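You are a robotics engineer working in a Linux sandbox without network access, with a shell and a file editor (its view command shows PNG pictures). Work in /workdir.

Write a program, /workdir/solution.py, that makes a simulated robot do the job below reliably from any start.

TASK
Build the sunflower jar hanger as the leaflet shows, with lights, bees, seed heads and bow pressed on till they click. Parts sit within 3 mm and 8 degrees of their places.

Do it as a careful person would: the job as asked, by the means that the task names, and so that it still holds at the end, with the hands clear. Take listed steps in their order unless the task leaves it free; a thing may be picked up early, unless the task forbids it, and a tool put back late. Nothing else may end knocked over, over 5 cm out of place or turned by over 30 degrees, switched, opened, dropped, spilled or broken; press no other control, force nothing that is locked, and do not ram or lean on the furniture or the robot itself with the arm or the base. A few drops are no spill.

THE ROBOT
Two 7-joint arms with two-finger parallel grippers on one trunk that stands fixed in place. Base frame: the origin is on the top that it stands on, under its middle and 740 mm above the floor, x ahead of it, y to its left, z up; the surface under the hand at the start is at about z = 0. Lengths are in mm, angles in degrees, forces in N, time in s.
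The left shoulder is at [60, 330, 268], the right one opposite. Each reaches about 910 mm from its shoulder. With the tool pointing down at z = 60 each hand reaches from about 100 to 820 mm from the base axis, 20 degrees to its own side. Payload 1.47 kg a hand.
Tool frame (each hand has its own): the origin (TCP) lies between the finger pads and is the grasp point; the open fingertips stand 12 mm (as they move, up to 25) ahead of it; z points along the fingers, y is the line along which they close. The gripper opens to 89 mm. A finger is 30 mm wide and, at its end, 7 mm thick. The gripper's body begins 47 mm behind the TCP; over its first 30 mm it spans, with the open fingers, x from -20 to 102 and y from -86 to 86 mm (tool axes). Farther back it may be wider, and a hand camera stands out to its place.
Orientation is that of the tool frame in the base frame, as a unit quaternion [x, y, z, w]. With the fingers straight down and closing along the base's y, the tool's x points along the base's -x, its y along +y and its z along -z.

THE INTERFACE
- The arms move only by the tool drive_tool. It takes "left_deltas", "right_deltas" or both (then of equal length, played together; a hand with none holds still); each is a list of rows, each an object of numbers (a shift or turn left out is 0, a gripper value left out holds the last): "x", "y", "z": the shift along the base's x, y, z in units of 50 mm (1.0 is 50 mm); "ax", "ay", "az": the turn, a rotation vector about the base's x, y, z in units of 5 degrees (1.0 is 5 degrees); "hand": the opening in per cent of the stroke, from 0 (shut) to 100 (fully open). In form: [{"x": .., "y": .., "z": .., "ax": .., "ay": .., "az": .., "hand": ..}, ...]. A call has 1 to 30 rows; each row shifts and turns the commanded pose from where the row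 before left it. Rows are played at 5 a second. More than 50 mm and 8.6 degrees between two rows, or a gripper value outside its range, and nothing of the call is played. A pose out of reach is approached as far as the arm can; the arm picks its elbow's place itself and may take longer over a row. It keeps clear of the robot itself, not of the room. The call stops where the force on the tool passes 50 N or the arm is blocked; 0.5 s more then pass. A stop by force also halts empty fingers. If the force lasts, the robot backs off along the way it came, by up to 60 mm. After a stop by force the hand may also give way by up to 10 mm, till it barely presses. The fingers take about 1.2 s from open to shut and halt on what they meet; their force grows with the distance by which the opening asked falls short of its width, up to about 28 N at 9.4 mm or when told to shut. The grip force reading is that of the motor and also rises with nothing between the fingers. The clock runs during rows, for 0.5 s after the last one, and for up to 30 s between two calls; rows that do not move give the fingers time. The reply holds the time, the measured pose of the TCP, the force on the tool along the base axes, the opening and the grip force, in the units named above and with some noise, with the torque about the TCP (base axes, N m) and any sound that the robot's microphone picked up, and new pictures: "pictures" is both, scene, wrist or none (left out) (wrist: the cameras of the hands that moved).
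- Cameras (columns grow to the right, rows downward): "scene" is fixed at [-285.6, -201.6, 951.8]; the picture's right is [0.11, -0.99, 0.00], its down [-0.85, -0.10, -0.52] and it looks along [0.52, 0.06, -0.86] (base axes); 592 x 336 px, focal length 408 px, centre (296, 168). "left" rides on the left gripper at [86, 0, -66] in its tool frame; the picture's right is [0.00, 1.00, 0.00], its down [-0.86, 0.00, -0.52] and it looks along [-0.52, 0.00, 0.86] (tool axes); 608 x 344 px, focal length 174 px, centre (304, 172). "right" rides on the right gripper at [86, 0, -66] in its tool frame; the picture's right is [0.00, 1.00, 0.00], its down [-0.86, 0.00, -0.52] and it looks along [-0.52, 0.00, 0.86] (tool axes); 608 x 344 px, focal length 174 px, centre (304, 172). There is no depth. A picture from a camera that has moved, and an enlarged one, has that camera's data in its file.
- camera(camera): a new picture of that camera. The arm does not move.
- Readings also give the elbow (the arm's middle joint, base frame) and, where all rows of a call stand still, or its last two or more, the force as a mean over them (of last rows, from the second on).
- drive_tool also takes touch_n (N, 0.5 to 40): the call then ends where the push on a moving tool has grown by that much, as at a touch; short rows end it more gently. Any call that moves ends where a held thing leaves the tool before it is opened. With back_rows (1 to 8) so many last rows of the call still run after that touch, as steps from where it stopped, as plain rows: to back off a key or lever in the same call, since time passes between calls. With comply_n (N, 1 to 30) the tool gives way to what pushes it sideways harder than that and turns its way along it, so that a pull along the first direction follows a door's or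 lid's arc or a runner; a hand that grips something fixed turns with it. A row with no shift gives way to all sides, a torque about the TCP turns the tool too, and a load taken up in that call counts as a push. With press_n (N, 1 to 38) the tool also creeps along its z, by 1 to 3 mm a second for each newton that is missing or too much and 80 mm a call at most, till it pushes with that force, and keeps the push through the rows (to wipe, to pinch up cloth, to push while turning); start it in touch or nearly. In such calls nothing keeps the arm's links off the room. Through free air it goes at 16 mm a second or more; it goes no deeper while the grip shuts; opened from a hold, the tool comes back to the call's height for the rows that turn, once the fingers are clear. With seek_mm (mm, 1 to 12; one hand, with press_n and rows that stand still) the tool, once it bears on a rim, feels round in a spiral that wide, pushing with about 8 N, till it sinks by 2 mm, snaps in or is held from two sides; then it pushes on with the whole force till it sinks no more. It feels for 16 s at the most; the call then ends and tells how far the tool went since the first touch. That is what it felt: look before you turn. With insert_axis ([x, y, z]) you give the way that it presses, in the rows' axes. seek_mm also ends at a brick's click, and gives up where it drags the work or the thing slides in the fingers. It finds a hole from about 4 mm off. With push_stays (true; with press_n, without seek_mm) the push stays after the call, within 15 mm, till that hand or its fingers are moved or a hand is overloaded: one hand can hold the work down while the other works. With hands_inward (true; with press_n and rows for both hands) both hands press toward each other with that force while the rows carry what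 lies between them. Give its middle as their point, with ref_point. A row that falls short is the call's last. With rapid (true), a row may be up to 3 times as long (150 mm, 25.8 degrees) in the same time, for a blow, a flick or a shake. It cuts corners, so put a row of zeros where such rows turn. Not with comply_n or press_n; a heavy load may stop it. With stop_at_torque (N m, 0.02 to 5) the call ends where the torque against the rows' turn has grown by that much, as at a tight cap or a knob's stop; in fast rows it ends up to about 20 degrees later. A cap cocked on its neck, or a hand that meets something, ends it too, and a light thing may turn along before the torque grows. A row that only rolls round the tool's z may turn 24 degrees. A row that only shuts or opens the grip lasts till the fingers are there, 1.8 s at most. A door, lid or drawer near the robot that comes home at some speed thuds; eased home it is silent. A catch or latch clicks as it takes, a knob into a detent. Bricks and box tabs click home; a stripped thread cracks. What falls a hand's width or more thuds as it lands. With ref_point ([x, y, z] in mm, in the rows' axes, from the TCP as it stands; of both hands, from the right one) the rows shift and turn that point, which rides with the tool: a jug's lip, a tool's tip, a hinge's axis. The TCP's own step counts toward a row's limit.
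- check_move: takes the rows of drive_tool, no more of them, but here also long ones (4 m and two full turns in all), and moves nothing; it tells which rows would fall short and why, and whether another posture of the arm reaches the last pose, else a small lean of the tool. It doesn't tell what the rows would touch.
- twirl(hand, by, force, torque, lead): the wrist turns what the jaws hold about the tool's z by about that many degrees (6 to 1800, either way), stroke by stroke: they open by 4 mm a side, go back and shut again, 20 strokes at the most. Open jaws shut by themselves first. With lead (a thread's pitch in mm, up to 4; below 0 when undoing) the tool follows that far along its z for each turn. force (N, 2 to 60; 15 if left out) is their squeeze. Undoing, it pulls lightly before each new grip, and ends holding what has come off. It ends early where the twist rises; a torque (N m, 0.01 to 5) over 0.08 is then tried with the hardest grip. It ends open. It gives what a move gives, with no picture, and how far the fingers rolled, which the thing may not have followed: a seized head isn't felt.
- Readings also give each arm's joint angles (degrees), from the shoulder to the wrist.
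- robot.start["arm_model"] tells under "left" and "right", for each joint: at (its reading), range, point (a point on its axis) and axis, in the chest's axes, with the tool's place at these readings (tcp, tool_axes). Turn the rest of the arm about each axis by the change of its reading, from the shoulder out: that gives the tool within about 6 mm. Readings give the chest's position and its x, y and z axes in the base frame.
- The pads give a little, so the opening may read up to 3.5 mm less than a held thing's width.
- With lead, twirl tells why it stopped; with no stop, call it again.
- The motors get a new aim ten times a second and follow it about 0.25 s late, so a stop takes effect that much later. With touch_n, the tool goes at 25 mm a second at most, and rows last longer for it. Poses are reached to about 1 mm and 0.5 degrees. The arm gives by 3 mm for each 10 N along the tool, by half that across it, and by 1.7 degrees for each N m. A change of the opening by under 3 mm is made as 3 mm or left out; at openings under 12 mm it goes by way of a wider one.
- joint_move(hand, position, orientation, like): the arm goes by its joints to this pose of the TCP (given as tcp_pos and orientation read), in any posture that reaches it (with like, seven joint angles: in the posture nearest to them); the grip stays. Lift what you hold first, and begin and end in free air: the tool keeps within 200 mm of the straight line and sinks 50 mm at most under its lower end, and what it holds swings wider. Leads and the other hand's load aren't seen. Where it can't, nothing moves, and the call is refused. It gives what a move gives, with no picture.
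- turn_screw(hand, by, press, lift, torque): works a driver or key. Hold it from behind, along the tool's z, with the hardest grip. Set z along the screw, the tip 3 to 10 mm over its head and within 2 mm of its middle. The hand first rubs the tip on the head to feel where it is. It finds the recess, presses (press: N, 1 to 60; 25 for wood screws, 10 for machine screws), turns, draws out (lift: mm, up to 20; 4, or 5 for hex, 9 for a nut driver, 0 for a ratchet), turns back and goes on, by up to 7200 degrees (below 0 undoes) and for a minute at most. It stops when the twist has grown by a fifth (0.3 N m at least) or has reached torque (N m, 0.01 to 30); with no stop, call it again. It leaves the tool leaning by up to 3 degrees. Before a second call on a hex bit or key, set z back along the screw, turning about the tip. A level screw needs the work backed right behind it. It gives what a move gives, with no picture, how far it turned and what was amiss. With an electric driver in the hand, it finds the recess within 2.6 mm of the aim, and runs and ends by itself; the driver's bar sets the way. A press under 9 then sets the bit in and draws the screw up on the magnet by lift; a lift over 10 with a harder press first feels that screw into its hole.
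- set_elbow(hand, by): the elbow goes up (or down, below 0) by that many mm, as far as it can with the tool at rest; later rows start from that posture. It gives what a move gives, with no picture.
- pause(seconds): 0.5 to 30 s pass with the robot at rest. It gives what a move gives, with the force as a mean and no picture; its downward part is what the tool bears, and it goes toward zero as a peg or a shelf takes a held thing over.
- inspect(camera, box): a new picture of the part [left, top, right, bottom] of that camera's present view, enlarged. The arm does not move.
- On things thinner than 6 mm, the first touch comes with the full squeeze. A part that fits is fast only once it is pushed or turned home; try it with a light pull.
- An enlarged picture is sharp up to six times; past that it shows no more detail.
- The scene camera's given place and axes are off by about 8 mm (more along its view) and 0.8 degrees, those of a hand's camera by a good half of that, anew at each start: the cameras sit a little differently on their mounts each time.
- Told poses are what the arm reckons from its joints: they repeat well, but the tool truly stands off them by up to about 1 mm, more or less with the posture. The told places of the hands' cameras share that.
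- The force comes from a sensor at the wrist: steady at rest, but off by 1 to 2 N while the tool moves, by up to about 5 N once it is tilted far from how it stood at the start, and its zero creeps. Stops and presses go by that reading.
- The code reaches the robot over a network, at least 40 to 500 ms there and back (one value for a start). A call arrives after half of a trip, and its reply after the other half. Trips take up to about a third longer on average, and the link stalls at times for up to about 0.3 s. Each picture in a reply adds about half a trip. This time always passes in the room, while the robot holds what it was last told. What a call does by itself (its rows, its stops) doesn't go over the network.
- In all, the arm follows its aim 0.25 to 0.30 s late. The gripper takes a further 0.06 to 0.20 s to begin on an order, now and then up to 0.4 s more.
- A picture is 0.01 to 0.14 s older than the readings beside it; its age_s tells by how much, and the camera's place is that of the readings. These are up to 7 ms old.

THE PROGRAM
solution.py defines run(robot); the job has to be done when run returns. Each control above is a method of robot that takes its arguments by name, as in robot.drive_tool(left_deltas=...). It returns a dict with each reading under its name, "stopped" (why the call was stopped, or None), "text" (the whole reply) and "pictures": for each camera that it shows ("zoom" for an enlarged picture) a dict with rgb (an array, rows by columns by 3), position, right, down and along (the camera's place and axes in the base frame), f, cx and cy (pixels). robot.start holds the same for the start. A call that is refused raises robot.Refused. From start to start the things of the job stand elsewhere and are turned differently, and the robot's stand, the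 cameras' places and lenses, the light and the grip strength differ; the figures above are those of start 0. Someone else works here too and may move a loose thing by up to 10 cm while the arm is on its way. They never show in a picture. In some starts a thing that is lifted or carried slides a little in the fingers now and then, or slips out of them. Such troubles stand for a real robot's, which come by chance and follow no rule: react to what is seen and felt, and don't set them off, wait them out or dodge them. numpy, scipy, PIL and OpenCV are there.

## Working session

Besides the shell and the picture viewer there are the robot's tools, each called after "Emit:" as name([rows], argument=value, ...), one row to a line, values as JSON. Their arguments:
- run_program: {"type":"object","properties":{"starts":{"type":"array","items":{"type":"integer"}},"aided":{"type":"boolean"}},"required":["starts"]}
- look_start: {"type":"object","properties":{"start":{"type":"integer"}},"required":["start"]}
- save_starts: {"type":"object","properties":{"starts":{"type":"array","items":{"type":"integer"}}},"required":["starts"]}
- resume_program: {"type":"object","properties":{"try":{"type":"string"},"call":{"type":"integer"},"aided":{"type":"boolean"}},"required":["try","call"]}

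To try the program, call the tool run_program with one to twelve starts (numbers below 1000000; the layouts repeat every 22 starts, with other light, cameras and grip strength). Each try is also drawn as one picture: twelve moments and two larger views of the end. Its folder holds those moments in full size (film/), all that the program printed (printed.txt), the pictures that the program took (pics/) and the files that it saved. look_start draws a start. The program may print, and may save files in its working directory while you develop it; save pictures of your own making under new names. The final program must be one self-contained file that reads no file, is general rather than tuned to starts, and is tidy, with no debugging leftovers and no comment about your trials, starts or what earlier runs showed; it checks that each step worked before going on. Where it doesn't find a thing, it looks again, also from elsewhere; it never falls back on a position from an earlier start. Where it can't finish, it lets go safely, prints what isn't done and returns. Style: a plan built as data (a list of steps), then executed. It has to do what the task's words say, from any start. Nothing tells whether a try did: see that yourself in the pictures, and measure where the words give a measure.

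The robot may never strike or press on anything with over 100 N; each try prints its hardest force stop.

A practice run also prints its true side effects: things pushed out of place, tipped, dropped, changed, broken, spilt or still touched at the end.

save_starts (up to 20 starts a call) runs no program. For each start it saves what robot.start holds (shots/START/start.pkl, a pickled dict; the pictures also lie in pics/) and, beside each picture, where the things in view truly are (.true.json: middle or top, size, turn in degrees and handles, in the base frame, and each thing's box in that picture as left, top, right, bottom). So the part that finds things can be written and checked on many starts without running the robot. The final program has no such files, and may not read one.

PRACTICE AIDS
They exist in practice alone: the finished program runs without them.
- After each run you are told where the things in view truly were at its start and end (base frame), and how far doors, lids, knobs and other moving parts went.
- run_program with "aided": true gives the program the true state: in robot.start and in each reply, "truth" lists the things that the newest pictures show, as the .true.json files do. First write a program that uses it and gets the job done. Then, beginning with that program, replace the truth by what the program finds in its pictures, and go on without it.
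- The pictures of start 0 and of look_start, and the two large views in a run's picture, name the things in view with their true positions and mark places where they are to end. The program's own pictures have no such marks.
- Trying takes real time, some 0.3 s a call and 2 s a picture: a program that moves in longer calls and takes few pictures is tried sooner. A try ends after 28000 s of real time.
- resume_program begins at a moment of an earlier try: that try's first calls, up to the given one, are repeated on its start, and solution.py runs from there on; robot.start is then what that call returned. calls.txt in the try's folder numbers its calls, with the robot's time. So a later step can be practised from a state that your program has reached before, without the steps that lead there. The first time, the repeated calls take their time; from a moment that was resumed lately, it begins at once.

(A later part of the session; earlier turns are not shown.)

```bash
cd /workdir; cat dev/src/60_body.py dev/src/70_mover.py dev/src/75_scout.py
```

```text
# ---------------------------------------------------------------- driving the robot

class Body:
    """The robot's controls, in poses and mm."""

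    def __init__(self, robot):
        self.robot, self.reading = robot, robot.start
        self.mount_error = {hand: np.eye(4) for hand in HANDS}
        self.calibrated, self.clicked = set(), False

    def call(self, control, **arguments):
        try:
            reply = getattr(self.robot, control)(**arguments)
        except self.robot.Refused as refusal:
            raise Refusal(f"{control} was refused: {refusal}") from None
        if "left_tcp_pos" in reply:
            self.reading = reply
        self.clicked |= any(sound in str(reply.get("heard")) for sound in ("snap", "click"))
        if "left the tool" in (reply.get("stopped") or ""):
            raise Dropped("the part slipped out of the fingers")
        return reply

    def tool(self, hand):
        return pose(self.reading[hand + "_tcp_pos"], Rotation.from_quat(self.reading[hand + "_orientation"]).as_matrix())

    def joints(self, hand):
        return np.array(self.reading[hand + "_joint angles"], float)

    def opening(self, hand):
        return float(self.reading[hand + "_grip_width"])

    def force(self, hand):
        return np.array(self.reading[hand + "_wrist_force"], float)

    def balls(self, hand, q=None):
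        """Balls that fill that arm and its hand, as it stands or in the posture q."""
        frames, places, tools = chain(hand, self.joints(hand) if q is None else q)
        pads, rest = hand_balls(self.opening(hand))
        small = np.vstack([rest, pads[::5]])
        return np.vstack([np.c_[link_balls(frames, places)[0], ARM_BALLS[:, 4]],
                          np.c_[apply(tools[0], small[:, :3]), small[:, 3]]])

    def shift(self, hand, change, step=25.0, opening=None, rest=0, **options):
        """Move by a shift and a rotation vector in rows of that step; returns why it stopped, or None."""
        change = np.r_[change, np.zeros(6 - len(change))]
        count = int(np.clip(np.ceil(max(norm(change[:3]) / step, norm(change[3:]) / 6)), 1, 30 - rest))
        row = dict(zip(("x", "y", "z", "ax", "ay", "az"), (change / count / np.repeat([50, 5], 3)).tolist()))
        if opening is not None:
            row["hand"] = float(np.clip(100 * opening / STROKE, 0, 100))
        return self.call("drive_tool", **{hand + "_deltas": [row] * count + [{}] * rest}, **options)["stopped"]

    def move(self, hand, goal, **options):
        return self.shift(hand, difference(self.tool(hand), goal), **options)

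    def grip(self, hand, opening):
        self.shift(hand, [], opening=opening)
        return self.opening(hand)

    def swing(self, hand, q, splits=3):
        """Go by the joints to that posture, in shorter legs if need be; returns why it stopped, or None."""
        T = chain(hand, q)[2][0]
        try:
            return self.call("joint_move", hand=hand, position=T[:3, 3].tolist(), like=q.tolist(),
                             orientation=Rotation.from_matrix(T[:3, :3]).as_quat().tolist())["stopped"]
        except Refusal:
            if not splits:
                raise
        return self.swing(hand, (self.joints(hand) + q) / 2, splits - 1) or self.swing(hand, q, splits - 1)

    def picture(self, data, hand):
        """Wrap a whole picture, with the camera's calibration applied and the robot marked in it."""
        axes = np.column_stack([data["right"], data["down"], data["along"]])
        camera = pose(data["position"], Rotation.from_matrix(axes).as_matrix())
        p = Picture(data["rgb"], camera, data["f"], np.array([data["cx"], data["cy"]]) - 0.5)
        if hand in HANDS:
            p.hand, p.tool, p.opening = hand, self.tool(hand), self.opening(hand)
            p.camera = camera @ self.mount_error[hand]
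            p.hide_fingers(1.0 if hand in self.calibrated else 7.0)
        for arm in HANDS:
            balls = self.balls(arm)
            p.hide_balls(balls[:12 if arm == hand else None] * [1, 1, 1, 0.85])
        p.hide_balls(FIXED_BALLS * [1, 1, 1, 0.8])
        colours = p.rgb[::2, ::2][p.hidden[::2, ::2] == 0]
        grey = colours[greyish(colours / np.array([153.0, 146.0, 152.0]), 0.13)]
        p.white = np.median(grey, 0) if len(grey) > 500 else np.array([153.0, 146.0, 152.0])
        return p

    def look(self, hand):
        """A new picture, taken once the arm has come to rest."""
        self.call("pause", seconds=0.5)
        return self.picture(self.call("camera", camera=hand)["pictures"][hand], hand)

    def enlarge(self, whole, points=None, margin=0.0, zoom=6.0, tiles=1):
        """The part of the present view round the points, pieced together from enlarged pictures."""
        size = np.array(whole.hidden.shape[::-1])
        low, high = np.zeros(2), size
        if points is not None:
            pixels, spread = whole.project(points), margin * whole.scale(points)[:, None]
            ahead = pixels[:, 0] > -1e4
            if not ahead.any():
                return whole
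            low = np.clip((pixels - spread)[ahead].min(0), 0, size - 8)
            high = np.clip((pixels + spread)[ahead].max(0), low + 8, size)
        zoom = min(zoom, tiles / ((high - low) / size).max())
        if zoom < 1.3:
            return whole
        tile = np.ceil(size / zoom - 1e-6).astype(int)
        count = np.minimum(np.ceil((high - low) / tile - 1e-6), tiles).astype(int)
        span = np.minimum(count * tile, size)
        corner = np.clip(np.round((low + high - span) / 2), 0, size - span).astype(int)
        k = (size / tile).min()
        part = np.s_[corner[1]:corner[1] + span[1], corner[0]:corner[0] + span[0]]
        rgb, hidden = (cv2.resize(a[part], None, fx=k, fy=k) for a in (whole.rgb, whole.hidden))
        result = replace(whole, rgb=rgb.copy(), hidden=hidden, f=whole.f * k, centre=(whole.centre - corner + 0.5) * k - 0.5)
        for index in np.ndindex(*count):
            start = corner + np.minimum(index * tile, span - tile)
            if whole.hidden[start[1]:start[1] + tile[1], start[0]:start[0] + tile[0]].mean() > 0.95:
                continue
            data = self.call("inspect", camera=whole.hand, box=np.r_[start, start + tile].tolist())["pictures"]["zoom"]
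            factor = result.f / data["f"]
            warp = np.c_[factor * np.eye(2), result.centre - factor * (np.array([data["cx"], data["cy"]]) - 0.5)]
            piece = cv2.warpAffine(data["rgb"], warp, rgb.shape[1::-1], flags=cv2.INTER_CUBIC, borderMode=cv2.BORDER_REPLICATE)
            inside = cv2.warpAffine(np.ones_like(data["rgb"][..., 0]), warp, rgb.shape[1::-1], flags=cv2.INTER_NEAREST)
            gain = np.array(cv2.mean(rgb, inside)[:3]) / np.maximum(cv2.mean(piece, inside)[:3], 1)
            cv2.copyTo(cv2.transform(piece, np.diag(gain)), inside, result.rgb)
        return result
class Mover(Body):
    """Takes the hands from place to place without touching anything."""

    def __init__(self, robot):
        super().__init__(robot)
        self.leaflet, self.parked, self.ease = None, set(), 0.0
        self.refused = {hand: [] for hand in HANDS}

    def obstacles(self, without):
        return np.zeros((0, 3))

    def load(self, hand):
        return None

    def space(self, hand):
        """The room for that arm as things are now."""
        return Space(hand, self.leaflet, self.balls(OTHER[hand]), self.obstacles(()), self.opening(hand),
                     self.load(hand), self.refused[hand])

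    def space_for(self, hand, opening, without=()):
        """The room for that arm with that opening, once the other one has made way."""
        shoulder = np.array([[*SHOULDER[OTHER[hand]], 70]])
        return Space(hand, self.leaflet, shoulder, self.obstacles(without), opening, None, self.refused[hand], self.ease)

    def go(self, hand, q):
        """Move the arm to that posture by a free way."""
        way = self.space(hand).route(self.joints(hand), q)
        try:
            if way is None:
                raise Trouble(f"there is no free way for the {hand} arm")
            self.parked.discard(hand)
            for a, b in zip(way, way[1:]):
                for leg in short_legs(hand, a, b):
                    stopped = self.swing(hand, leg)
                    if stopped:
                        raise Trouble(f"the {hand} arm was stopped on its way: {stopped}")
        except Dropped:
            raise
        except Trouble:
            self.refused[hand].append(q)
            raise

    def travel(self, hand, q, opening=None):
        """Get the other arm out of the way, set the fingers and go to that posture."""
        self.park(OTHER[hand], np.vstack([self.balls(hand, q) - [0, 0, down, 0] for down in (0, HOVER)]))
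        if opening is not None and abs(self.opening(hand) - opening) > 2:
            self.grip(hand, opening)
        self.go(hand, q)

    def rise(self, hand):
        """Lift a hand that stands low straight up, clear of the work."""
        height = self.space(hand).height(self.tool(hand))
        if height < HOVER - 5:
            self.shift(hand, [0, 0, HOVER + 5 - height], step=15)

    def park(self, hand, needed=FIXED_BALLS[-1:]):
        """Fold the arm up over its own base, facing away from the other one and clear of the balls that it needs."""
        def hindrance(q):
            balls = self.balls(hand, q)
            return max(50 - gap_between(balls[:, :3], balls[:, 3], needed[:, :3], needed[:, 3]), 0)

        if hand in self.parked and hindrance(None) < 10:
            return
        side, roll = (1 if hand == "left" else -1), self.joints(hand)[6] * SENSE[hand][6]
        options = np.array([[side * out, lean, 0, 75, 0, 105 - lean, np.clip(roll + turn, -150, 150)]
                            for out in range(0, 151, 15) for lean in (-25, -5, 15) for turn in (0, 60, -60, 120, -120)])
        cost = np.abs(side * options[:, 0] - 75) / 15 + np.abs(options[:, 6] - roll) / 60 + options[:, 1] / 20
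        options = options * SENSE[hand]
        cost += sum(4 * (np.abs(options - q).max(1) < 10) for q in self.refused[hand]) + np.array(list(map(hindrance, options)))
        self.go(hand, options[np.argmin(cost + np.maximum(15 - self.space(hand).gap(options), 0))])
        self.parked.add(hand)

    def view(self, hand, point, distance, slopes=(0, 15, 30), yaws=AROUND):
        """Aim the hand's camera at the point, as steeply as can be; returns whether that was possible."""
        options = [(yaw, slope) for slope in slopes for yaw in yaws]
        tools = []
        for yaw, slope in options:
            R = downward(yaw, slope - 31.1)
            tools.append(pose(point - R @ (CAMERA_MOUNT[:3, 3] + distance * CAMERA_MOUNT[:3, 2]), R))
        costs, q = self.space_for(hand, STROKE).reach(tools, self.joints(hand), rise=0)
        costs += np.abs(np.array(options)[:, 1]) / 30
        if np.isinf(costs.min()):
            return False
        self.travel(hand, q[np.argmin(costs)])
        if self.opening(hand) < STROKE - 5:
            self.grip(hand, STROKE)
        return True
class Scout(Mover):
    """Knows where things are, and looks for them."""

    def __init__(self, robot):
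        super().__init__(robot)
        self.board, self.things, self.clutter = None, [], np.zeros((0, 3))
        self.done, self.views = [], []
        self.cells = self.doubt = self.seen = None

    @property
    def fitted(self):
        return [Thing(step.kind, self.board.pose @ step.seat) for step in self.done]

    def obstacles(self, without):
        """Points on all but these things; the board and whatever bears them count as a little lower than they are."""
        clouds = [self.clutter + [0, 0, 6]]
        for thing in [self.board, *self.fitted, *self.things] if self.board else []:
            if thing not in without:
                bears = thing is self.board or any(thing.bears(other) for other in without)
                clouds.append(thing.cloud - 3 * bears * UP)
        return np.vstack(clouds)

    def get_bearings(self):
        """Find the leaflet and the board, turning the hands if need be, and calibrate both cameras."""
        pictures = [self.picture(data, name) for name, data in self.robot.start["pictures"].items()]
        for turn in (40, -80, None):
            self.leaflet = find_leaflet(pictures)
            poses, share = max((rough_boards(p) for p in pictures), key=lambda found: found[1])
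            if self.leaflet is not None and share > 0.15:
                break
            if turn is None:
                raise Trouble("the leaflet and the board can't be found")
            for hand in HANDS:
                self.shift(hand, [0, 0, 30, 0, 0, turn], touch_n=10)
                pictures.append(self.look(hand))
        self.board = Thing(BOARD, poses[0])
        views = [view for hand in sorted(HANDS, key=lambda hand: -norm(SHOULDER[hand] - self.board.middle))
                 for view in self.calibrate(hand)]
        self.leaflet = find_leaflet(views, self.leaflet)
        self.lay_out_cells()

    def calibrate(self, hand):
        """Find how the camera sits on its mount, from views of the board from several sides; returns these."""
        wholes, views, yaws = [], [], list(range(0, 360, 20))
        for along, slopes in ((0, (25, 10, 40)), (100, (10, 25)), (-100, (35, 20)), (0, (5, 20))) * 2:
            aim = apply(self.board.pose, [along, 0, BOARD_TOP])
            try:
                if len(views) == 4 or not (self.view(hand, aim, 240, slopes, yaws or AROUND)
                                           or self.view(hand, aim, 280, (10, 30, 45))):
                    continue
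            except Trouble:
                continue
            wholes.append(self.look(hand))
            if not views:
                self.find_board(wholes[0])
            views.append(self.enlarge(wholes[-1], self.board.points, 8, 4, 2))
            yaws = [yaw for yaw in yaws if abs(wrap(yaw - yaw_of(self.tool(hand)) - 180)) > 55]
        start = self.board.pose

        def place(x, picture):
            return picture.camera @ inverse(twist(x[:6])) @ inverse(picture.camera) @ start @ flat(*x[6:])

        x, found = fit(views, BOARD.shape, place, [5, 5, 5, 0.6, 0.6, 0.6, 20, 20, 0.02, 5], (12, 6, 3, 1.5, 0.7, 0.7))
        if found < 0.6 * BOARD.clear:
            raise Trouble(f"the {hand} camera can't be calibrated on the board")
        self.mount_error[hand], self.board.pose = twist(x[:6]), start @ flat(*x[6:])
        self.calibrated.add(hand)
        return [replace(whole, camera=whole.camera @ self.mount_error[hand]) for whole in wholes]

    def find_board(self, whole):
        """Look for the board all over the picture."""
        guesses = [refine([whole], Thing(BOARD, T), [10, 10, 5, 1, 1, 4], (12, 6, 3, 1.5))
                   for T in [*rough_boards(whole)[0], self.board.pose]]
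        self.board.pose = levelled(max(guesses, key=lambda guess: guess[1])[0].pose)

    def sight_board(self, whole, near, covered=()):
        """Measure the board anew, most closely round a point."""
        whole = replace(whole, hidden=whole.hidden.copy())
        for thing in [*self.fitted, *covered]:
            whole.hide(thing.points)
        pictures = [whole, self.enlarge(whole, near[None], 70, 3)]
        for reaches in ((3, 1.5, 0.7), (6, 3, 1.5, 0.7)):
            board, quality = refine(pictures, Thing(BOARD, levelled(self.board.pose)), [3, 3, 1, 0.1, 0.1, 1], reaches)
            if quality > FAIR:
                self.board.pose = board.pose
                return
            self.find_board(whole)
        raise Trouble("the board can't be made out")

    def on_table(self, points):
        """Whether the points lie over the table, and not behind the leaflet."""
        x, y, _ = np.moveaxis(apply(inverse(self.leaflet), points), -1, 0)
        behind = (x > -3) & (np.abs(y) < LEAFLET_SIZE[0] / 2 + 5)
        return (x > TABLE[0][0] + 10) & (x < TABLE[0][1] - 10) & (np.abs(y) < TABLE[1][1] - 10) & ~behind

    def lay_out_cells(self):
        """Points all over the table, and how likely each is to hold something unknown that the hands can reach."""
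        (x0, x1), (y0, y1) = TABLE
        self.cells = apply(self.leaflet, level(np.mgrid[x0:x1 + 30:30, y0:y1 + 30:30].reshape(2, -1).T, 0))
        reach = np.min([norm(self.cells[:, :2] - SHOULDER[hand][:2]) for hand in HANDS], 0)
        taken = (norm(self.cells[:, None] - FIXED_BALLS[:, :3]) < FIXED_BALLS[:, 3] + 10).any(1)
        self.doubt = (self.on_table(self.cells) & ~taken) * np.clip((900 - reach) / 150, 0, 1)
        self.seen = np.zeros(len(self.cells), bool)

    def take_stock(self, whole, middle, radius, tiles=1, slant=2.0, covered=()):
        """Bring what is known up to date, within that radius of the middle."""
        def of_interest(points):
            rays = points - whole.camera[:3, 3]
            return (self.on_table(points) & (norm(rays[..., :2]) < -slant * rays[..., 2])
                    & (norm(points[..., :2] - middle[:2]) < radius))

        whole = replace(whole, hidden=whole.hidden.copy())
        half, length = LEAFLET_SIZE[0] / 2 + 4, LEAFLET_SIZE[1] + 4
        whole.hide(apply(self.leaflet, on_leaflet(np.array([-half, half, half, -half]), np.array([0, 0, length, length]))))
        for thing in covered:
            whole.hide(apply(thing.pose, box(thing.kind.shape.points.min(0), thing.kind.shape.points.max(0), 2)))
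        area = level(np.mgrid[-radius:radius:25j, -radius:radius:25j].reshape(2, -1).T + middle[:2], 6)
        area = area[of_interest(area) & whole.shows(whole.project(area))]
        if not len(area):
            return
        picture = self.enlarge(whole, area, radius / 12, 4, tiles)
        top = Map(picture, area[:, :2].min(0) - radius / 12, area[:, :2].max(0) + radius / 12, 1.0, of_interest)
        kept = [thing for thing in self.things if top.sees(thing.cloud).mean() < 0.7]
        found, unknown = top.things([self.board, *self.fitted, *kept])
        self.things = kept + found
        self.clutter = np.vstack([self.clutter[~top.sees(self.clutter)], unknown])
        for thing in self.things:
            self.clutter = self.clutter[cKDTree(thing.cloud[:, :2]).query(self.clutter[:, :2])[0] > 8]
        seen = top.sees(self.cells + [0, 0, 6])
        whole_cell = np.all([top.sees(self.cells + [x, y, 6]) for x in (-20, 20) for y in (-20, 20)], 0)
        self.seen |= seen
        self.doubt *= np.where(whole_cell, 0.04, np.where(seen, 0.4, 1.0))
        if len(unknown):
            self.suspect(unknown[::10], 25, 0.5)

    def suspect(self, points, spread, doubt):
        """Note that something unknown may lie round these points."""
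        distance = cKDTree(np.reshape(points, (-1, 3))[:, :2]).query(self.cells[:, :2])[0]
        self.doubt = np.maximum(self.doubt, doubt * np.exp(-(distance / spread) ** 2) * (self.doubt > 0))

    def survey(self):
        """Look at the table where something unknown is likeliest, from another side than before."""
        want = self.doubt / (1 + (norm(self.cells - self.board.middle) / 500) ** 2)
        target = self.cells[np.argmax(np.exp(-(norm(self.cells[:, None] - self.cells) / 170) ** 2) @ want * want ** 0.3)]
        self.doubt *= 1 - 0.6 * np.exp(-(norm(self.cells - target) / 60) ** 2)
        before = [yaw for place, yaw in self.views if norm(place - target) < 130][-3:]
        yaws = [yaw for yaw in AROUND if all(abs(wrap(yaw - other)) > 40 for other in before)]
        for height, some in ((370, yaws), (260, yaws), (370, AROUND)):
            for hand in sorted(HANDS, key=lambda hand: abs(norm(SHOULDER[hand] - target) - 450) + 150 * (hand in self.parked)):
                if self.view(hand, target, height, (0, 15, 30, 45), some):
                    self.views.append((target, yaw_of(self.tool(hand)) + 180))
                    return self.take_stock(self.look(hand), target, 1.2 * height, 4, 1.25)
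```

```bash
cd /workdir; cat dev/src/80_planner.py
```

```text
# ---------------------------------------------------------------- planning how to move a part

EASES = (0.0, 0.6, 1.3)  # shares of the safety margins that are given up in turn where there is little room


@dataclass(eq=False)
class Step:
    name: str
    kind: Kind
    seat: np.ndarray  # the part's place on the board
    entry: float  # how far over its seat it first meets the board's pin or hole
    clicks: bool = False


@dataclass(eq=False)
class Transfer:
    """One pick and place."""
    thing: Thing
    hand: str
    hold: Hold
    tool: np.ndarray  # in the thing's frame
    opening: float
    posture: np.ndarray  # in which the hand stands over the thing
    cost: float
    spot: np.ndarray = None  # the pose in which the thing is set down, unless it goes to its seat
    troubles: int = 0


def can_set_down(tools):
    """Whether the tools, given over a level surface, point down enough and keep the fingers off it."""
    return (tools[:, 2, 2] < -0.25) & (apply(tools, box((-15, 0, 20), (15, 0, 25)))[..., 2].min(1) > -3)


class Planner(Scout):
    """Chooses the part, the hand and the grip, and where to set a part down in between."""

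    def costs(self, space, poses, tools, per_degree=1 / 15):
        """What it takes to grip a thing in each pose (rows) at each tool pose (columns), and the postures over it."""
        tools = np.asarray(poses)[:, None] @ tools
        costs, postures = space.reach(tools, self.joints(space.hand))
        return costs + per_degree * lean_of(tools), postures

    def grips(self, thing, without=()):
        """The ways in which the hands can take the thing where it lies, the easiest first."""
        if any(thing.bears(other) for other in self.things if other not in without):
            return []
        ways = []
        for hand in HANDS:
            for hold in (hold for hold in thing.kind.holds if hold.rest is thing.rest):
                left = np.arange(len(hold.tools))
                for spare, penalty in ((12, 0.0), (7, 1.5)):
                    space = self.space_for(hand, hold.width + spare, (thing, *without))
                    extra = penalty + hold.cost + 0.4 * (hand in self.parked)
                    costs, postures = (a[0] for a in self.costs(space, [thing.pose], hold.tools[left]))
                    ways += [Transfer(thing, hand, hold, tool, hold.width + spare, q, cost + extra)
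                             for tool, q, cost in zip(hold.tools[left], postures, costs) if np.isfinite(cost)]
                    left = left[np.isinf(costs)]
                    if not len(left):
                        break
        return sorted(ways, key=lambda way: way.cost)

    def seat_costs(self, step, hand, tools, without):
        """What it takes to bring the part to its seat with each of these grips."""
        space = self.space_for(hand, step.kind.holds[0].width + 8, without)
        return self.costs(space, step.kind.alike(self.board.pose @ step.seat), tools)[0].min(0)

    def spots(self, thing):
        """Free places on the table, those with room round them and on the way to the board first."""
        taken = np.vstack([self.obstacles((thing,))[::4], self.cells[~self.seen | (self.doubt == 0) | (self.doubt > 1)]])
        room = cKDTree(taken[:, :2]).query(self.cells[:, :2])[0] - max(thing.kind.shape.radius, 20)
        cost = (norm(self.cells - thing.middle) + norm(self.cells - self.board.middle)) / 300 + np.maximum(70 - room, 0) / 15
        chosen = []
        for k in np.argsort(cost):
            if room[k] > 15 and len(chosen) < 30 and all(norm(self.cells[k] - other) > 55 for other, _ in chosen):
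                chosen.append((self.cells[k], cost[k]))
        return chosen

    def grips_to_seat(self, step, thing):
        """For each hand the best few grips in which it can bring the thing to its seat: (room, tools, costs)."""
        hold, onward = thing.kind.holds[0], []
        for hand in HANDS:
            costs = self.seat_costs(step, hand, hold.tools, (thing,))
            best = np.argsort(costs)[:min(4, np.isfinite(costs).sum())]
            onward += [(self.space_for(hand, hold.width + 12, (thing,)), hold.tools[best], costs[best])] * (len(best) > 0)
        return onward

    def grips_to_stand(self, thing):
        """For each hand the grips in which it can stand the lying thing up: (room, tools, costs)."""
        hold = next(hold for hold in thing.kind.holds if hold.rest is thing.rest)
        tools = hold.tools[can_set_down(hold.tools)]
        return [(self.space_for(hand, hold.width + 12, (thing,)), tools, lean_of(thing.rest @ tools) / 15) for hand in HANDS]

    def by_way_of_table(self, ways, rest, onward=None):
        """The best of these ways to set their thing down in that rest, where one of the onward grips can take it."""
        ways = [way for way in ways if can_set_down(rest @ way.tool[None])[0]]
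        ways = [way for hand in HANDS for way in [way for way in ways if way.hand == hand][:4]]
        if not ways or onward == []:
            return None
        thing, found = ways[0].thing, []
        spaces = [self.space_for(way.hand, way.hold.width + 12, (thing,)) for way in ways]
        for spot, spot_cost in self.spots(thing):
            poses = np.array([flat(*spot, yaw) @ rest for yaw in AROUND])
            after = 0.0 if onward is None else np.min(
                [(self.costs(space, poses, tools)[0] + costs).min(1) for space, tools, costs in onward], 0)
            if np.isinf(np.min(after)):
                continue
            totals = np.array([way.cost + spot_cost + after + self.costs(space, poses, way.tool[None], 1 / 40)[0][:, 0]
                               for way, space in zip(ways, spaces)])
            k, turn = np.unravel_index(np.argmin(totals), totals.shape)
            if np.isfinite(totals[k, turn]):
                found.append(replace(ways[k], cost=totals[k, turn], spot=poses[turn]))
            if len(found) == 4:
                break
        return min(found, key=lambda way: way.cost, default=None)

    def aside(self, ways):
        """The best of these ways to put their thing out of the way, upright if that can be."""
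        return self.by_way_of_table(ways, UPRIGHT) or (self.by_way_of_table(ways, ways[0].hold.rest) if ways else None)

    def straight_to_seat(self, step, ways):
        """The best of these ways that goes on to the seat in the same grip, or None."""
        found = []
        for hand in HANDS:
            some = [way for way in ways if way.hand == hand and way.hold is step.kind.holds[0]]
            costs = self.seat_costs(step, hand, np.array([way.tool for way in some]), (some[0].thing,)) if some else ()
            found += [replace(way, cost=way.cost + cost) for way, cost in zip(some, costs) if np.isfinite(cost)]
        return min(found, key=lambda way: way.cost, default=None)

    def transfers(self, step):
        """Transfers that bring a part for that step nearer to its seat, the best sort first; None where there is none."""
        near_seat = cKDTree(Thing(step.kind, self.board.pose @ step.seat).cloud[:, :2])
        in_the_way = [thing for thing in self.things if near_seat.query(thing.cloud[:, :2])[0].min() < 3]
        for other in in_the_way:
            if other.kind is not step.kind:
                yield self.aside(self.grips(other))
        parts = ([thing for thing in in_the_way if thing.kind is step.kind]
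                 or [thing for thing in self.things if thing.kind is step.kind])
        free = sorted(filter(None, map(self.grips, parts)), key=lambda ways: ways[0].cost)
        yield min(filter(None, (self.straight_to_seat(step, ways) for ways in free)), key=lambda way: way.cost, default=None)
        for ways in free:
            yield self.by_way_of_table(ways, UPRIGHT, self.grips_to_seat(step, ways[0].thing))
        for ways in (ways for ways in free if ways[0].hold.rest is not UPRIGHT):
            yield self.by_way_of_table(ways, UPRIGHT)
            yield self.by_way_of_table(ways, ways[0].hold.rest, self.grips_to_stand(ways[0].thing))
        for thing in (thing for thing in parts if all(ways[0].thing is not thing for ways in free)):
            for other in sorted(self.things, key=lambda other: norm(other.middle - thing.middle))[1:4]:
                if self.grips(thing, (other,)):
                    yield self.aside(self.grips(other))

    def plan(self, step):
        """The next transfer for that step, with full margins if that can be; None if there is none."""
        for self.ease in (0.0, 1.0):
            for transfer in filter(None, self.transfers(step)):
                return transfer
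        self.ease = 0.0

    def plan_press(self, step, hand):
        """How to set the shut fingertips, or their lower edge, on the seated part: hand, pose and posture over it."""
        top = apply(self.board.pose @ step.seat, [0, 0, step.kind.shape.height])
        tools = np.array([pose(top, downward(yaw_of(self.tool(hand)) + yaw, tilt)) @ flat(-13.5 * np.sign(tilt), 0, -fingertip(0))
                          for yaw in AROUND for tilt in (0, 8, -8, 15, -15, 22, -22, 30, -30)])
        for self.ease in EASES:
            options = [(cost + 2 * (arm != hand) + lean_of(tool) / 3, arm, tool, q) for arm in HANDS
                       for cost, q, tool in zip(*self.space_for(arm, 0).reach(tools, self.joints(arm), 45), tools)
                       if np.isfinite(cost)]
            if options:
                return min(options, key=lambda option: option[0])[1:]
        raise Trouble(f"no hand can press on the {step.kind.name}")
```

```bash
cd /workdir; cat dev/src/90_worker.py dev/src/95_run.py
```

```text
# ---------------------------------------------------------------- doing the work

# Offsets (along and across the jaws) at which a part that won't go on is tried in turn.
NUDGES = [(0, 0), (0, 0), (1.2, 0), (-1.2, 0), (0, 1.2), (0, -1.2), (2.4, 0), (-2.4, 0)]


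class Worker(Planner):
    """Picks the parts up, fits them and checks each step."""

    def __init__(self, robot):
        super().__init__(robot)
        self.held = None  # the transfer that is under way
        self.inserted_by = None  # the hand that has just put a part on its seat

    def load(self, hand):
        if self.held and self.held.hand == hand:
            cloud = self.held.thing.kind.shape.cloud
            cloud = cloud[np.unique(np.round(cloud / 12), axis=0, return_index=True)[1]]
            return np.c_[apply(inverse(self.held.tool), cloud), np.full(len(cloud), 5.0)]

    def open_wide(self, hand, width):
        """Open the fingers so that the camera sees past them, as far as there is room."""
        for opening in (max(width + 20, 64), width + 20):
            if self.space_for(hand, opening).hand_gap(self.tool(hand)[None])[0] > 0:
                return self.grip(hand, opening)

    def lower(self, hand, goal, force, step=1.5, beyond=2.0):
        """Go straight down till something is touched; returns how high the tool then stands over the goal."""
        self.shift(hand, [0, 0, goal[2, 3] - beyond - self.tool(hand)[2, 3]], step=step, touch_n=force, rest=2)
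        return self.tool(hand)[2, 3] - goal[2, 3]

    def pick(self, transfer):
        """Take a last look at the thing from close by, then grip and lift it."""
        hand, hold, name = transfer.hand, transfer.hold, transfer.thing.kind.name
        self.travel(hand, transfer.posture, transfer.opening)
        self.open_wide(hand, hold.width)
        expected = transfer.thing
        self.take_stock(self.look(hand), expected.middle, expected.kind.shape.radius + 55)
        planned = expected.pose @ transfer.tool
        options = [(thing, T) for thing in self.things if thing.kind is expected.kind and thing is not expected
                   for T in thing.kind.alike(thing.pose) if np.all(np.less(apart(T @ transfer.tool, planned), 20))]
        if not options:
            self.things = [thing for thing in self.things if thing is not expected]
            self.suspect(expected.middle, 90, 1.5)
            raise Trouble(f"the {name} isn't where it was")
        thing, T = min(options, key=lambda option: sum(apart(option[1] @ transfer.tool, planned)))
        goal = T @ transfer.tool
        way_down = np.array([raised(goal, by) for by in (0, 10, 20, 35)])
        if (any(thing.bears(other) for other in self.things)
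                or self.space_for(hand, transfer.opening, (thing,)).hand_gap(way_down).min() < -0.8):
            raise Trouble(f"there is no room for the fingers round the {name}")
        self.grip(hand, transfer.opening)
        self.move(hand, raised(goal, 22), rest=2)
        self.move(hand, raised(goal, 5), step=8, touch_n=4, rest=2)
        stopped = self.move(hand, goal, step=2, touch_n=4, rest=1)
        if apart(self.tool(hand), goal)[0] > 2.5:
            raise Trouble(f"the fingers can't get down beside the {name}")
        if stopped:
            self.shift(hand, [0, 0, 1])
        if not hold.suits(self.grip(hand, 0)):
            self.grip(hand, transfer.opening)
            raise Trouble(f"the fingers didn't close on the {name}")
        self.things.remove(thing)
        self.held = replace(transfer, thing=thing, tool=inverse(T) @ self.tool(hand))
        self.held.tool[:3, 3] -= self.held.tool[:3, 1] * ((self.held.tool[:3, 3] - transfer.tool[:3, 3]) @ self.held.tool[:3, 1])
        self.shift(hand, [0, 0, HOVER], step=15)

    def in_hand(self):
        """The held part, where it is taken to be."""
        held = self.held
        if self.opening(held.hand) < held.hold.width - 7 - held.hold.yields:
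            raise Dropped(f"the {held.thing.kind.name} is no longer in the fingers")
        return Thing(held.thing.kind, self.tool(held.hand) @ inverse(held.tool))

    def sight_held(self, whole):
        """Measure how the part sits in the fingers; returns it."""
        held, tool, guess = self.held, self.tool(self.held.hand), self.in_hand()
        picture = replace(self.enlarge(whole, guess.points, 10), gloom=0.3)
        thing, quality = refine([picture], guess, [2, 2, 1, 2, 2, 2], (3, 1.5, 0.7))
        if quality < GOOD + 0.1:
            slid = [Thing(guess.kind, tool @ twist([x, 0, z, 0, pitch, 0]) @ inverse(held.tool))
                    for x, z in ((0, 0), (-6, 0), (6, 0), (0, 5)) for pitch in (0, -12, 12)]
            thing, quality = max([(thing, quality + 0.1)] + [
                refine([picture], start, [4, 4, 4, 6, 6, 4], (5, 3, 1.5, 0.7)) for start in slid], key=lambda found: found[1])
        if quality < FAIR:
            raise Trouble(f"the {guess.kind.name} can't be made out in the fingers")
        held.tool = inverse(thing.pose) @ tool
        return thing

    def carry(self, poses):
        """Bring the held part over the easiest of these poses; returns its number."""
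        held = self.held
        for self.ease in EASES:
            space = self.space_for(held.hand, held.hold.width + 8)
            costs, postures = self.costs(space, raised(np.array(poses), 2 * self.ease), held.tool[None])
            if np.isfinite(costs.min()):
                self.travel(held.hand, postures[np.argmin(costs), 0])
                return np.argmin(costs)
        raise Trouble(f"the {held.thing.kind.name} can't be brought to its place in this grip")

    def release(self, *spares):
        held = self.held
        self.held = None
        for spare in spares:
            self.grip(held.hand, held.hold.width + spare)
        self.shift(held.hand, [0, 0, HOVER], step=15)

    def set_down(self):
        """Put the held part on its free spot of the table."""
        held, hand = self.held, self.held.hand
        self.carry([held.spot])
        whole = self.look(hand)
        thing, placed = self.in_hand(), Thing(held.thing.kind, held.spot)
        self.take_stock(whole, placed.middle, 120, covered=[thing])
        goal = held.spot @ held.tool
        if (cKDTree(self.obstacles(())[:, :2]).query(placed.cloud[:, :2])[0].min() < 8
                or self.space_for(hand, held.hold.width + 12).hand_gap(raised(goal, 2)[None])[0] < -0.8):
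            raise Trouble(f"the spot for the {thing.kind.name} isn't free")
        self.move(hand, raised(goal, 7), step=10, touch_n=5, rest=1)
        if all(self.lower(hand, goal, force, 1.2, 3) > 3 for force in (2, 4)):
            raise Trouble(f"the {thing.kind.name} can't be set down")
        self.release(9, 12)
        self.things.append(placed)

    def insert(self, step):
        """Lower the held part onto its pin or into its hole, and let go once it is there."""
        held, hand = self.held, self.held.hand
        seats = step.kind.alike(step.seat)
        seat = seats[self.carry(self.board.pose @ seats)]
        self.clicked = False
        for nudge in NUDGES:
            self.move(hand, raised(self.board.pose @ seat @ held.tool, step.entry + 12), step=15, touch_n=8)
            whole = self.look(hand)
            self.sight_board(whole, apply(self.board.pose, seat[:3, 3]), [self.sight_held(whole)])
            goal = self.board.pose @ seat @ held.tool
            goal[:2, 3] += turned(np.array(nudge, float), yaw_of(goal))
            if np.any(np.greater(apart(self.tool(hand), raised(goal, step.entry + 12)), (25, 10))):
                raise Trouble(f"the {step.kind.name} or the board has shifted")
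            for height in (6, 2.5):
                self.move(hand, raised(goal, step.entry + height), step=4, rest=2)
            left = self.lower(hand, goal, 4)
            if 3 < left < step.entry - 8:
                left = self.lower(hand, goal, 8)
            if left < min(step.entry - 2.2, 4) and self.sits(step, self.in_hand(), self.look(hand), 4):
                self.inserted_by = hand
                return self.release(8)
            self.shift(hand, [0, 0, step.entry + 6 - left], step=8)
        held.troubles += 1
        raise Trouble(f"the {step.kind.name} won't go on")

    def sits(self, step, guess, whole, within):
        """Whether the picture shows the part, taken to be at the guess, within that distance of its seat."""
        picture = replace(self.enlarge(whole, guess.points, 12), gloom=0.4)
        thing, quality = refine([picture], guess, [2, 2, 1, 2, 2, 4], (4, 2, 1, 0.7), BOARD_TOP - guess.pose[2, 3])
        return quality > FAIR and np.all(np.less(off_seat(thing, self.board.pose @ step.seat), (within, 7)))

    def press(self, step, hand):
        """Push the part home with the shut fingertips, harder and harder till it clicks; returns the hand that did so."""
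        hand, goal, q = self.plan_press(step, hand)
        if np.abs(q - self.joints(hand)).max() > 20:
            self.travel(hand, q, 0)
        self.grip(hand, 0)
        self.move(hand, raised(goal, 8), step=15, touch_n=8, rest=3)
        idle = self.force(hand)
        self.lower(hand, goal, 3, 1.2, 4)
        touch, pushed = self.tool(hand)[:3, 3], np.zeros(3)
        for load in (10, 20, 29, 37, 43, 46, 48):
            push = (give(hand, self.joints(hand)) @ (self.force(hand) - idle - load * UP)
                    + (touch - self.tool(hand)[:3, 3]) * [1, 1, 0])
            if self.clicked or self.shift(hand, push, rest=3):
                break
            pushed += push
        self.shift(hand, -pushed, step=5)
        self.shift(hand, [0, 0, HOVER - 10], step=15)
        return hand

    def check(self, step, hand):
        """Look at the board, from other sides if need be; returns whether the part sits on it as it should."""
        self.open_wide(hand, step.kind.holds[0].width)
        for turn in (0, 120, 120):
            seated = Thing(step.kind, self.board.pose @ step.seat)
            yaws = yaw_of(self.tool(hand)) + 180 + turn + np.array([-60, -30, 0, 30, 60])
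            if turn and not self.view(hand, seated.middle, 190, (15, 30, 45), yaws):
                continue
            whole = self.look(hand)
            self.sight_board(whole, seated.middle, [seated])
            if self.sits(step, Thing(step.kind, self.board.pose @ step.seat), whole, 2.5):
                return True
        return False

    def secure(self, step):
        """Press the inserted part home if it clicks, and make sure that it sits."""
        for _ in range(3 * step.clicks):
            if not self.clicked:
                self.inserted_by = self.press(step, self.inserted_by)
        sits = self.check(step, self.inserted_by) or self.clicked
        self.inserted_by = None
        if not sits:
            self.suspect(apply(self.board.pose, step.seat[:3, 3]), 60, 2)
            raise Trouble(f"the {step.kind.name} doesn't sit right")
        if step.clicks and not self.clicked:
            print(f"{step.name}: it sits in its place, but no click was heard")
        self.done.append(step)

    def next_transfer(self, step):
        """Plan the next transfer, looking round till there is one."""
        if self.doubt.max() > 1:
            self.survey()
        for _ in range(14):
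            transfer = self.plan(step)
            if transfer:
                return transfer
            self.survey()
        raise Trouble(f"no {step.kind.name} can be found that a hand can take")

    def advance(self, step):
        """Do the next thing that the step needs."""
        if self.held and self.held.troubles > (self.held.spot is None):
            self.held = self.aside([self.held]) or self.held
        if self.inserted_by:
            self.secure(step)
        elif not self.held:
            self.pick(self.next_transfer(step))
        elif self.held.spot is None:
            self.insert(step)
        else:
            self.set_down()

    def recover(self, trouble):
        """Get the hands clear after trouble, and note where a lost part may lie."""
        if self.held and isinstance(trouble, Dropped):
            self.suspect(self.tool(self.held.hand)[:3, 3], 120, 3)
            self.held = None
            self.call("pause", seconds=2)
        if self.held:
            self.held.troubles += 1
        for hand in HANDS:
            with suppress(Trouble):
                self.rise(hand)

    def carry_out(self, step):
        """Do one step of the plan, trying again after trouble."""
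        troubles = 0
        for _ in range(50):
            try:
                self.advance(step)
            except MISHAPS as trouble:
                print(f"{step.name}: {trouble}")
                troubles += 1
                self.recover(trouble)
            if step in self.done:
                return
            if troubles > 11:
                break
        raise Trouble(f"the {step.name} can't be fitted")

    def stand_clear(self):
        """Put down what is still held, and take the hands away from the work."""
        with suppress(*MISHAPS):
            if self.held:
                self.held = self.aside([self.held]) or self.held
                if self.held.spot is not None:
                    self.set_down()
        with suppress(Trouble):
            if self.held:
                self.lower(self.held.hand, np.eye(4), 4, 10)
                self.release(12)
        for hand in HANDS if self.leaflet is not None else ():
            with suppress(*MISHAPS):
                self.rise(hand)
                self.park(hand)


def off_seat(thing, seat):
    """How far, and by what angle, a thing lies from its seat."""
    if not thing.kind.turns:
        return norm(thing.pose[:3, 3] - seat[:3, 3]), lean_of(inverse(seat) @ thing.pose)
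    distances, angles = apart(thing.kind.alike(seat), thing.pose)
    return distances[0], angles.min()
# ---------------------------------------------------------------- the job, in the leaflet's order

PLAN = [
    *(Step(f"leaf {n}", LEAF, flat(x, y, BOARD_TOP, yaw), 8.8) for n, (x, y, yaw) in enumerate(LEAF_PLACES, 1)),
    Step("welcome plate", PLATE, flat(-82, -52, BOARD_TOP), 8.7),
    Step("raffia band", BAND, flat(-139, 0, BOARD_TOP), 17),
    *(Step(f"bee {n}", BEE, flat(*at, BOARD_TOP), 5.3, True) for n, at in enumerate(BEE_PINS, 1)),
    *(Step(f"light {n}", LIGHT, flat(*at, 4), 8, True) for n, at in enumerate(LIGHT_HOLES, 1)),
    *(Step(f"{size} orange ring", RINGS[size, "orange"], flat(*at, 22), 31) for size, at in POSTS.items()),
    *(Step(f"{size} yellow ring", RINGS[size, "yellow"], flat(*at, 34, 180 / 14), 19) for size, at in POSTS.items()),
    *(Step(HEADS[size].name, HEADS[size], flat(*at, 46), 7, True) for size, at in POSTS.items()),
    Step("bow", BOW, flat(*BAND_PINS[0], 23), 6, True),
]


def run(robot):
    worker = Worker(robot)
    try:
        worker.get_bearings()
        for step in PLAN:
            worker.carry_out(step)
    except MISHAPS as trouble:
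        print(f"Stopped: {trouble}.")
    worker.stand_clear()
    missing = [step.name for step in PLAN if step not in worker.done]
    print("Not done: " + ", ".join(missing) if missing else "The jar hanger is built.")
```

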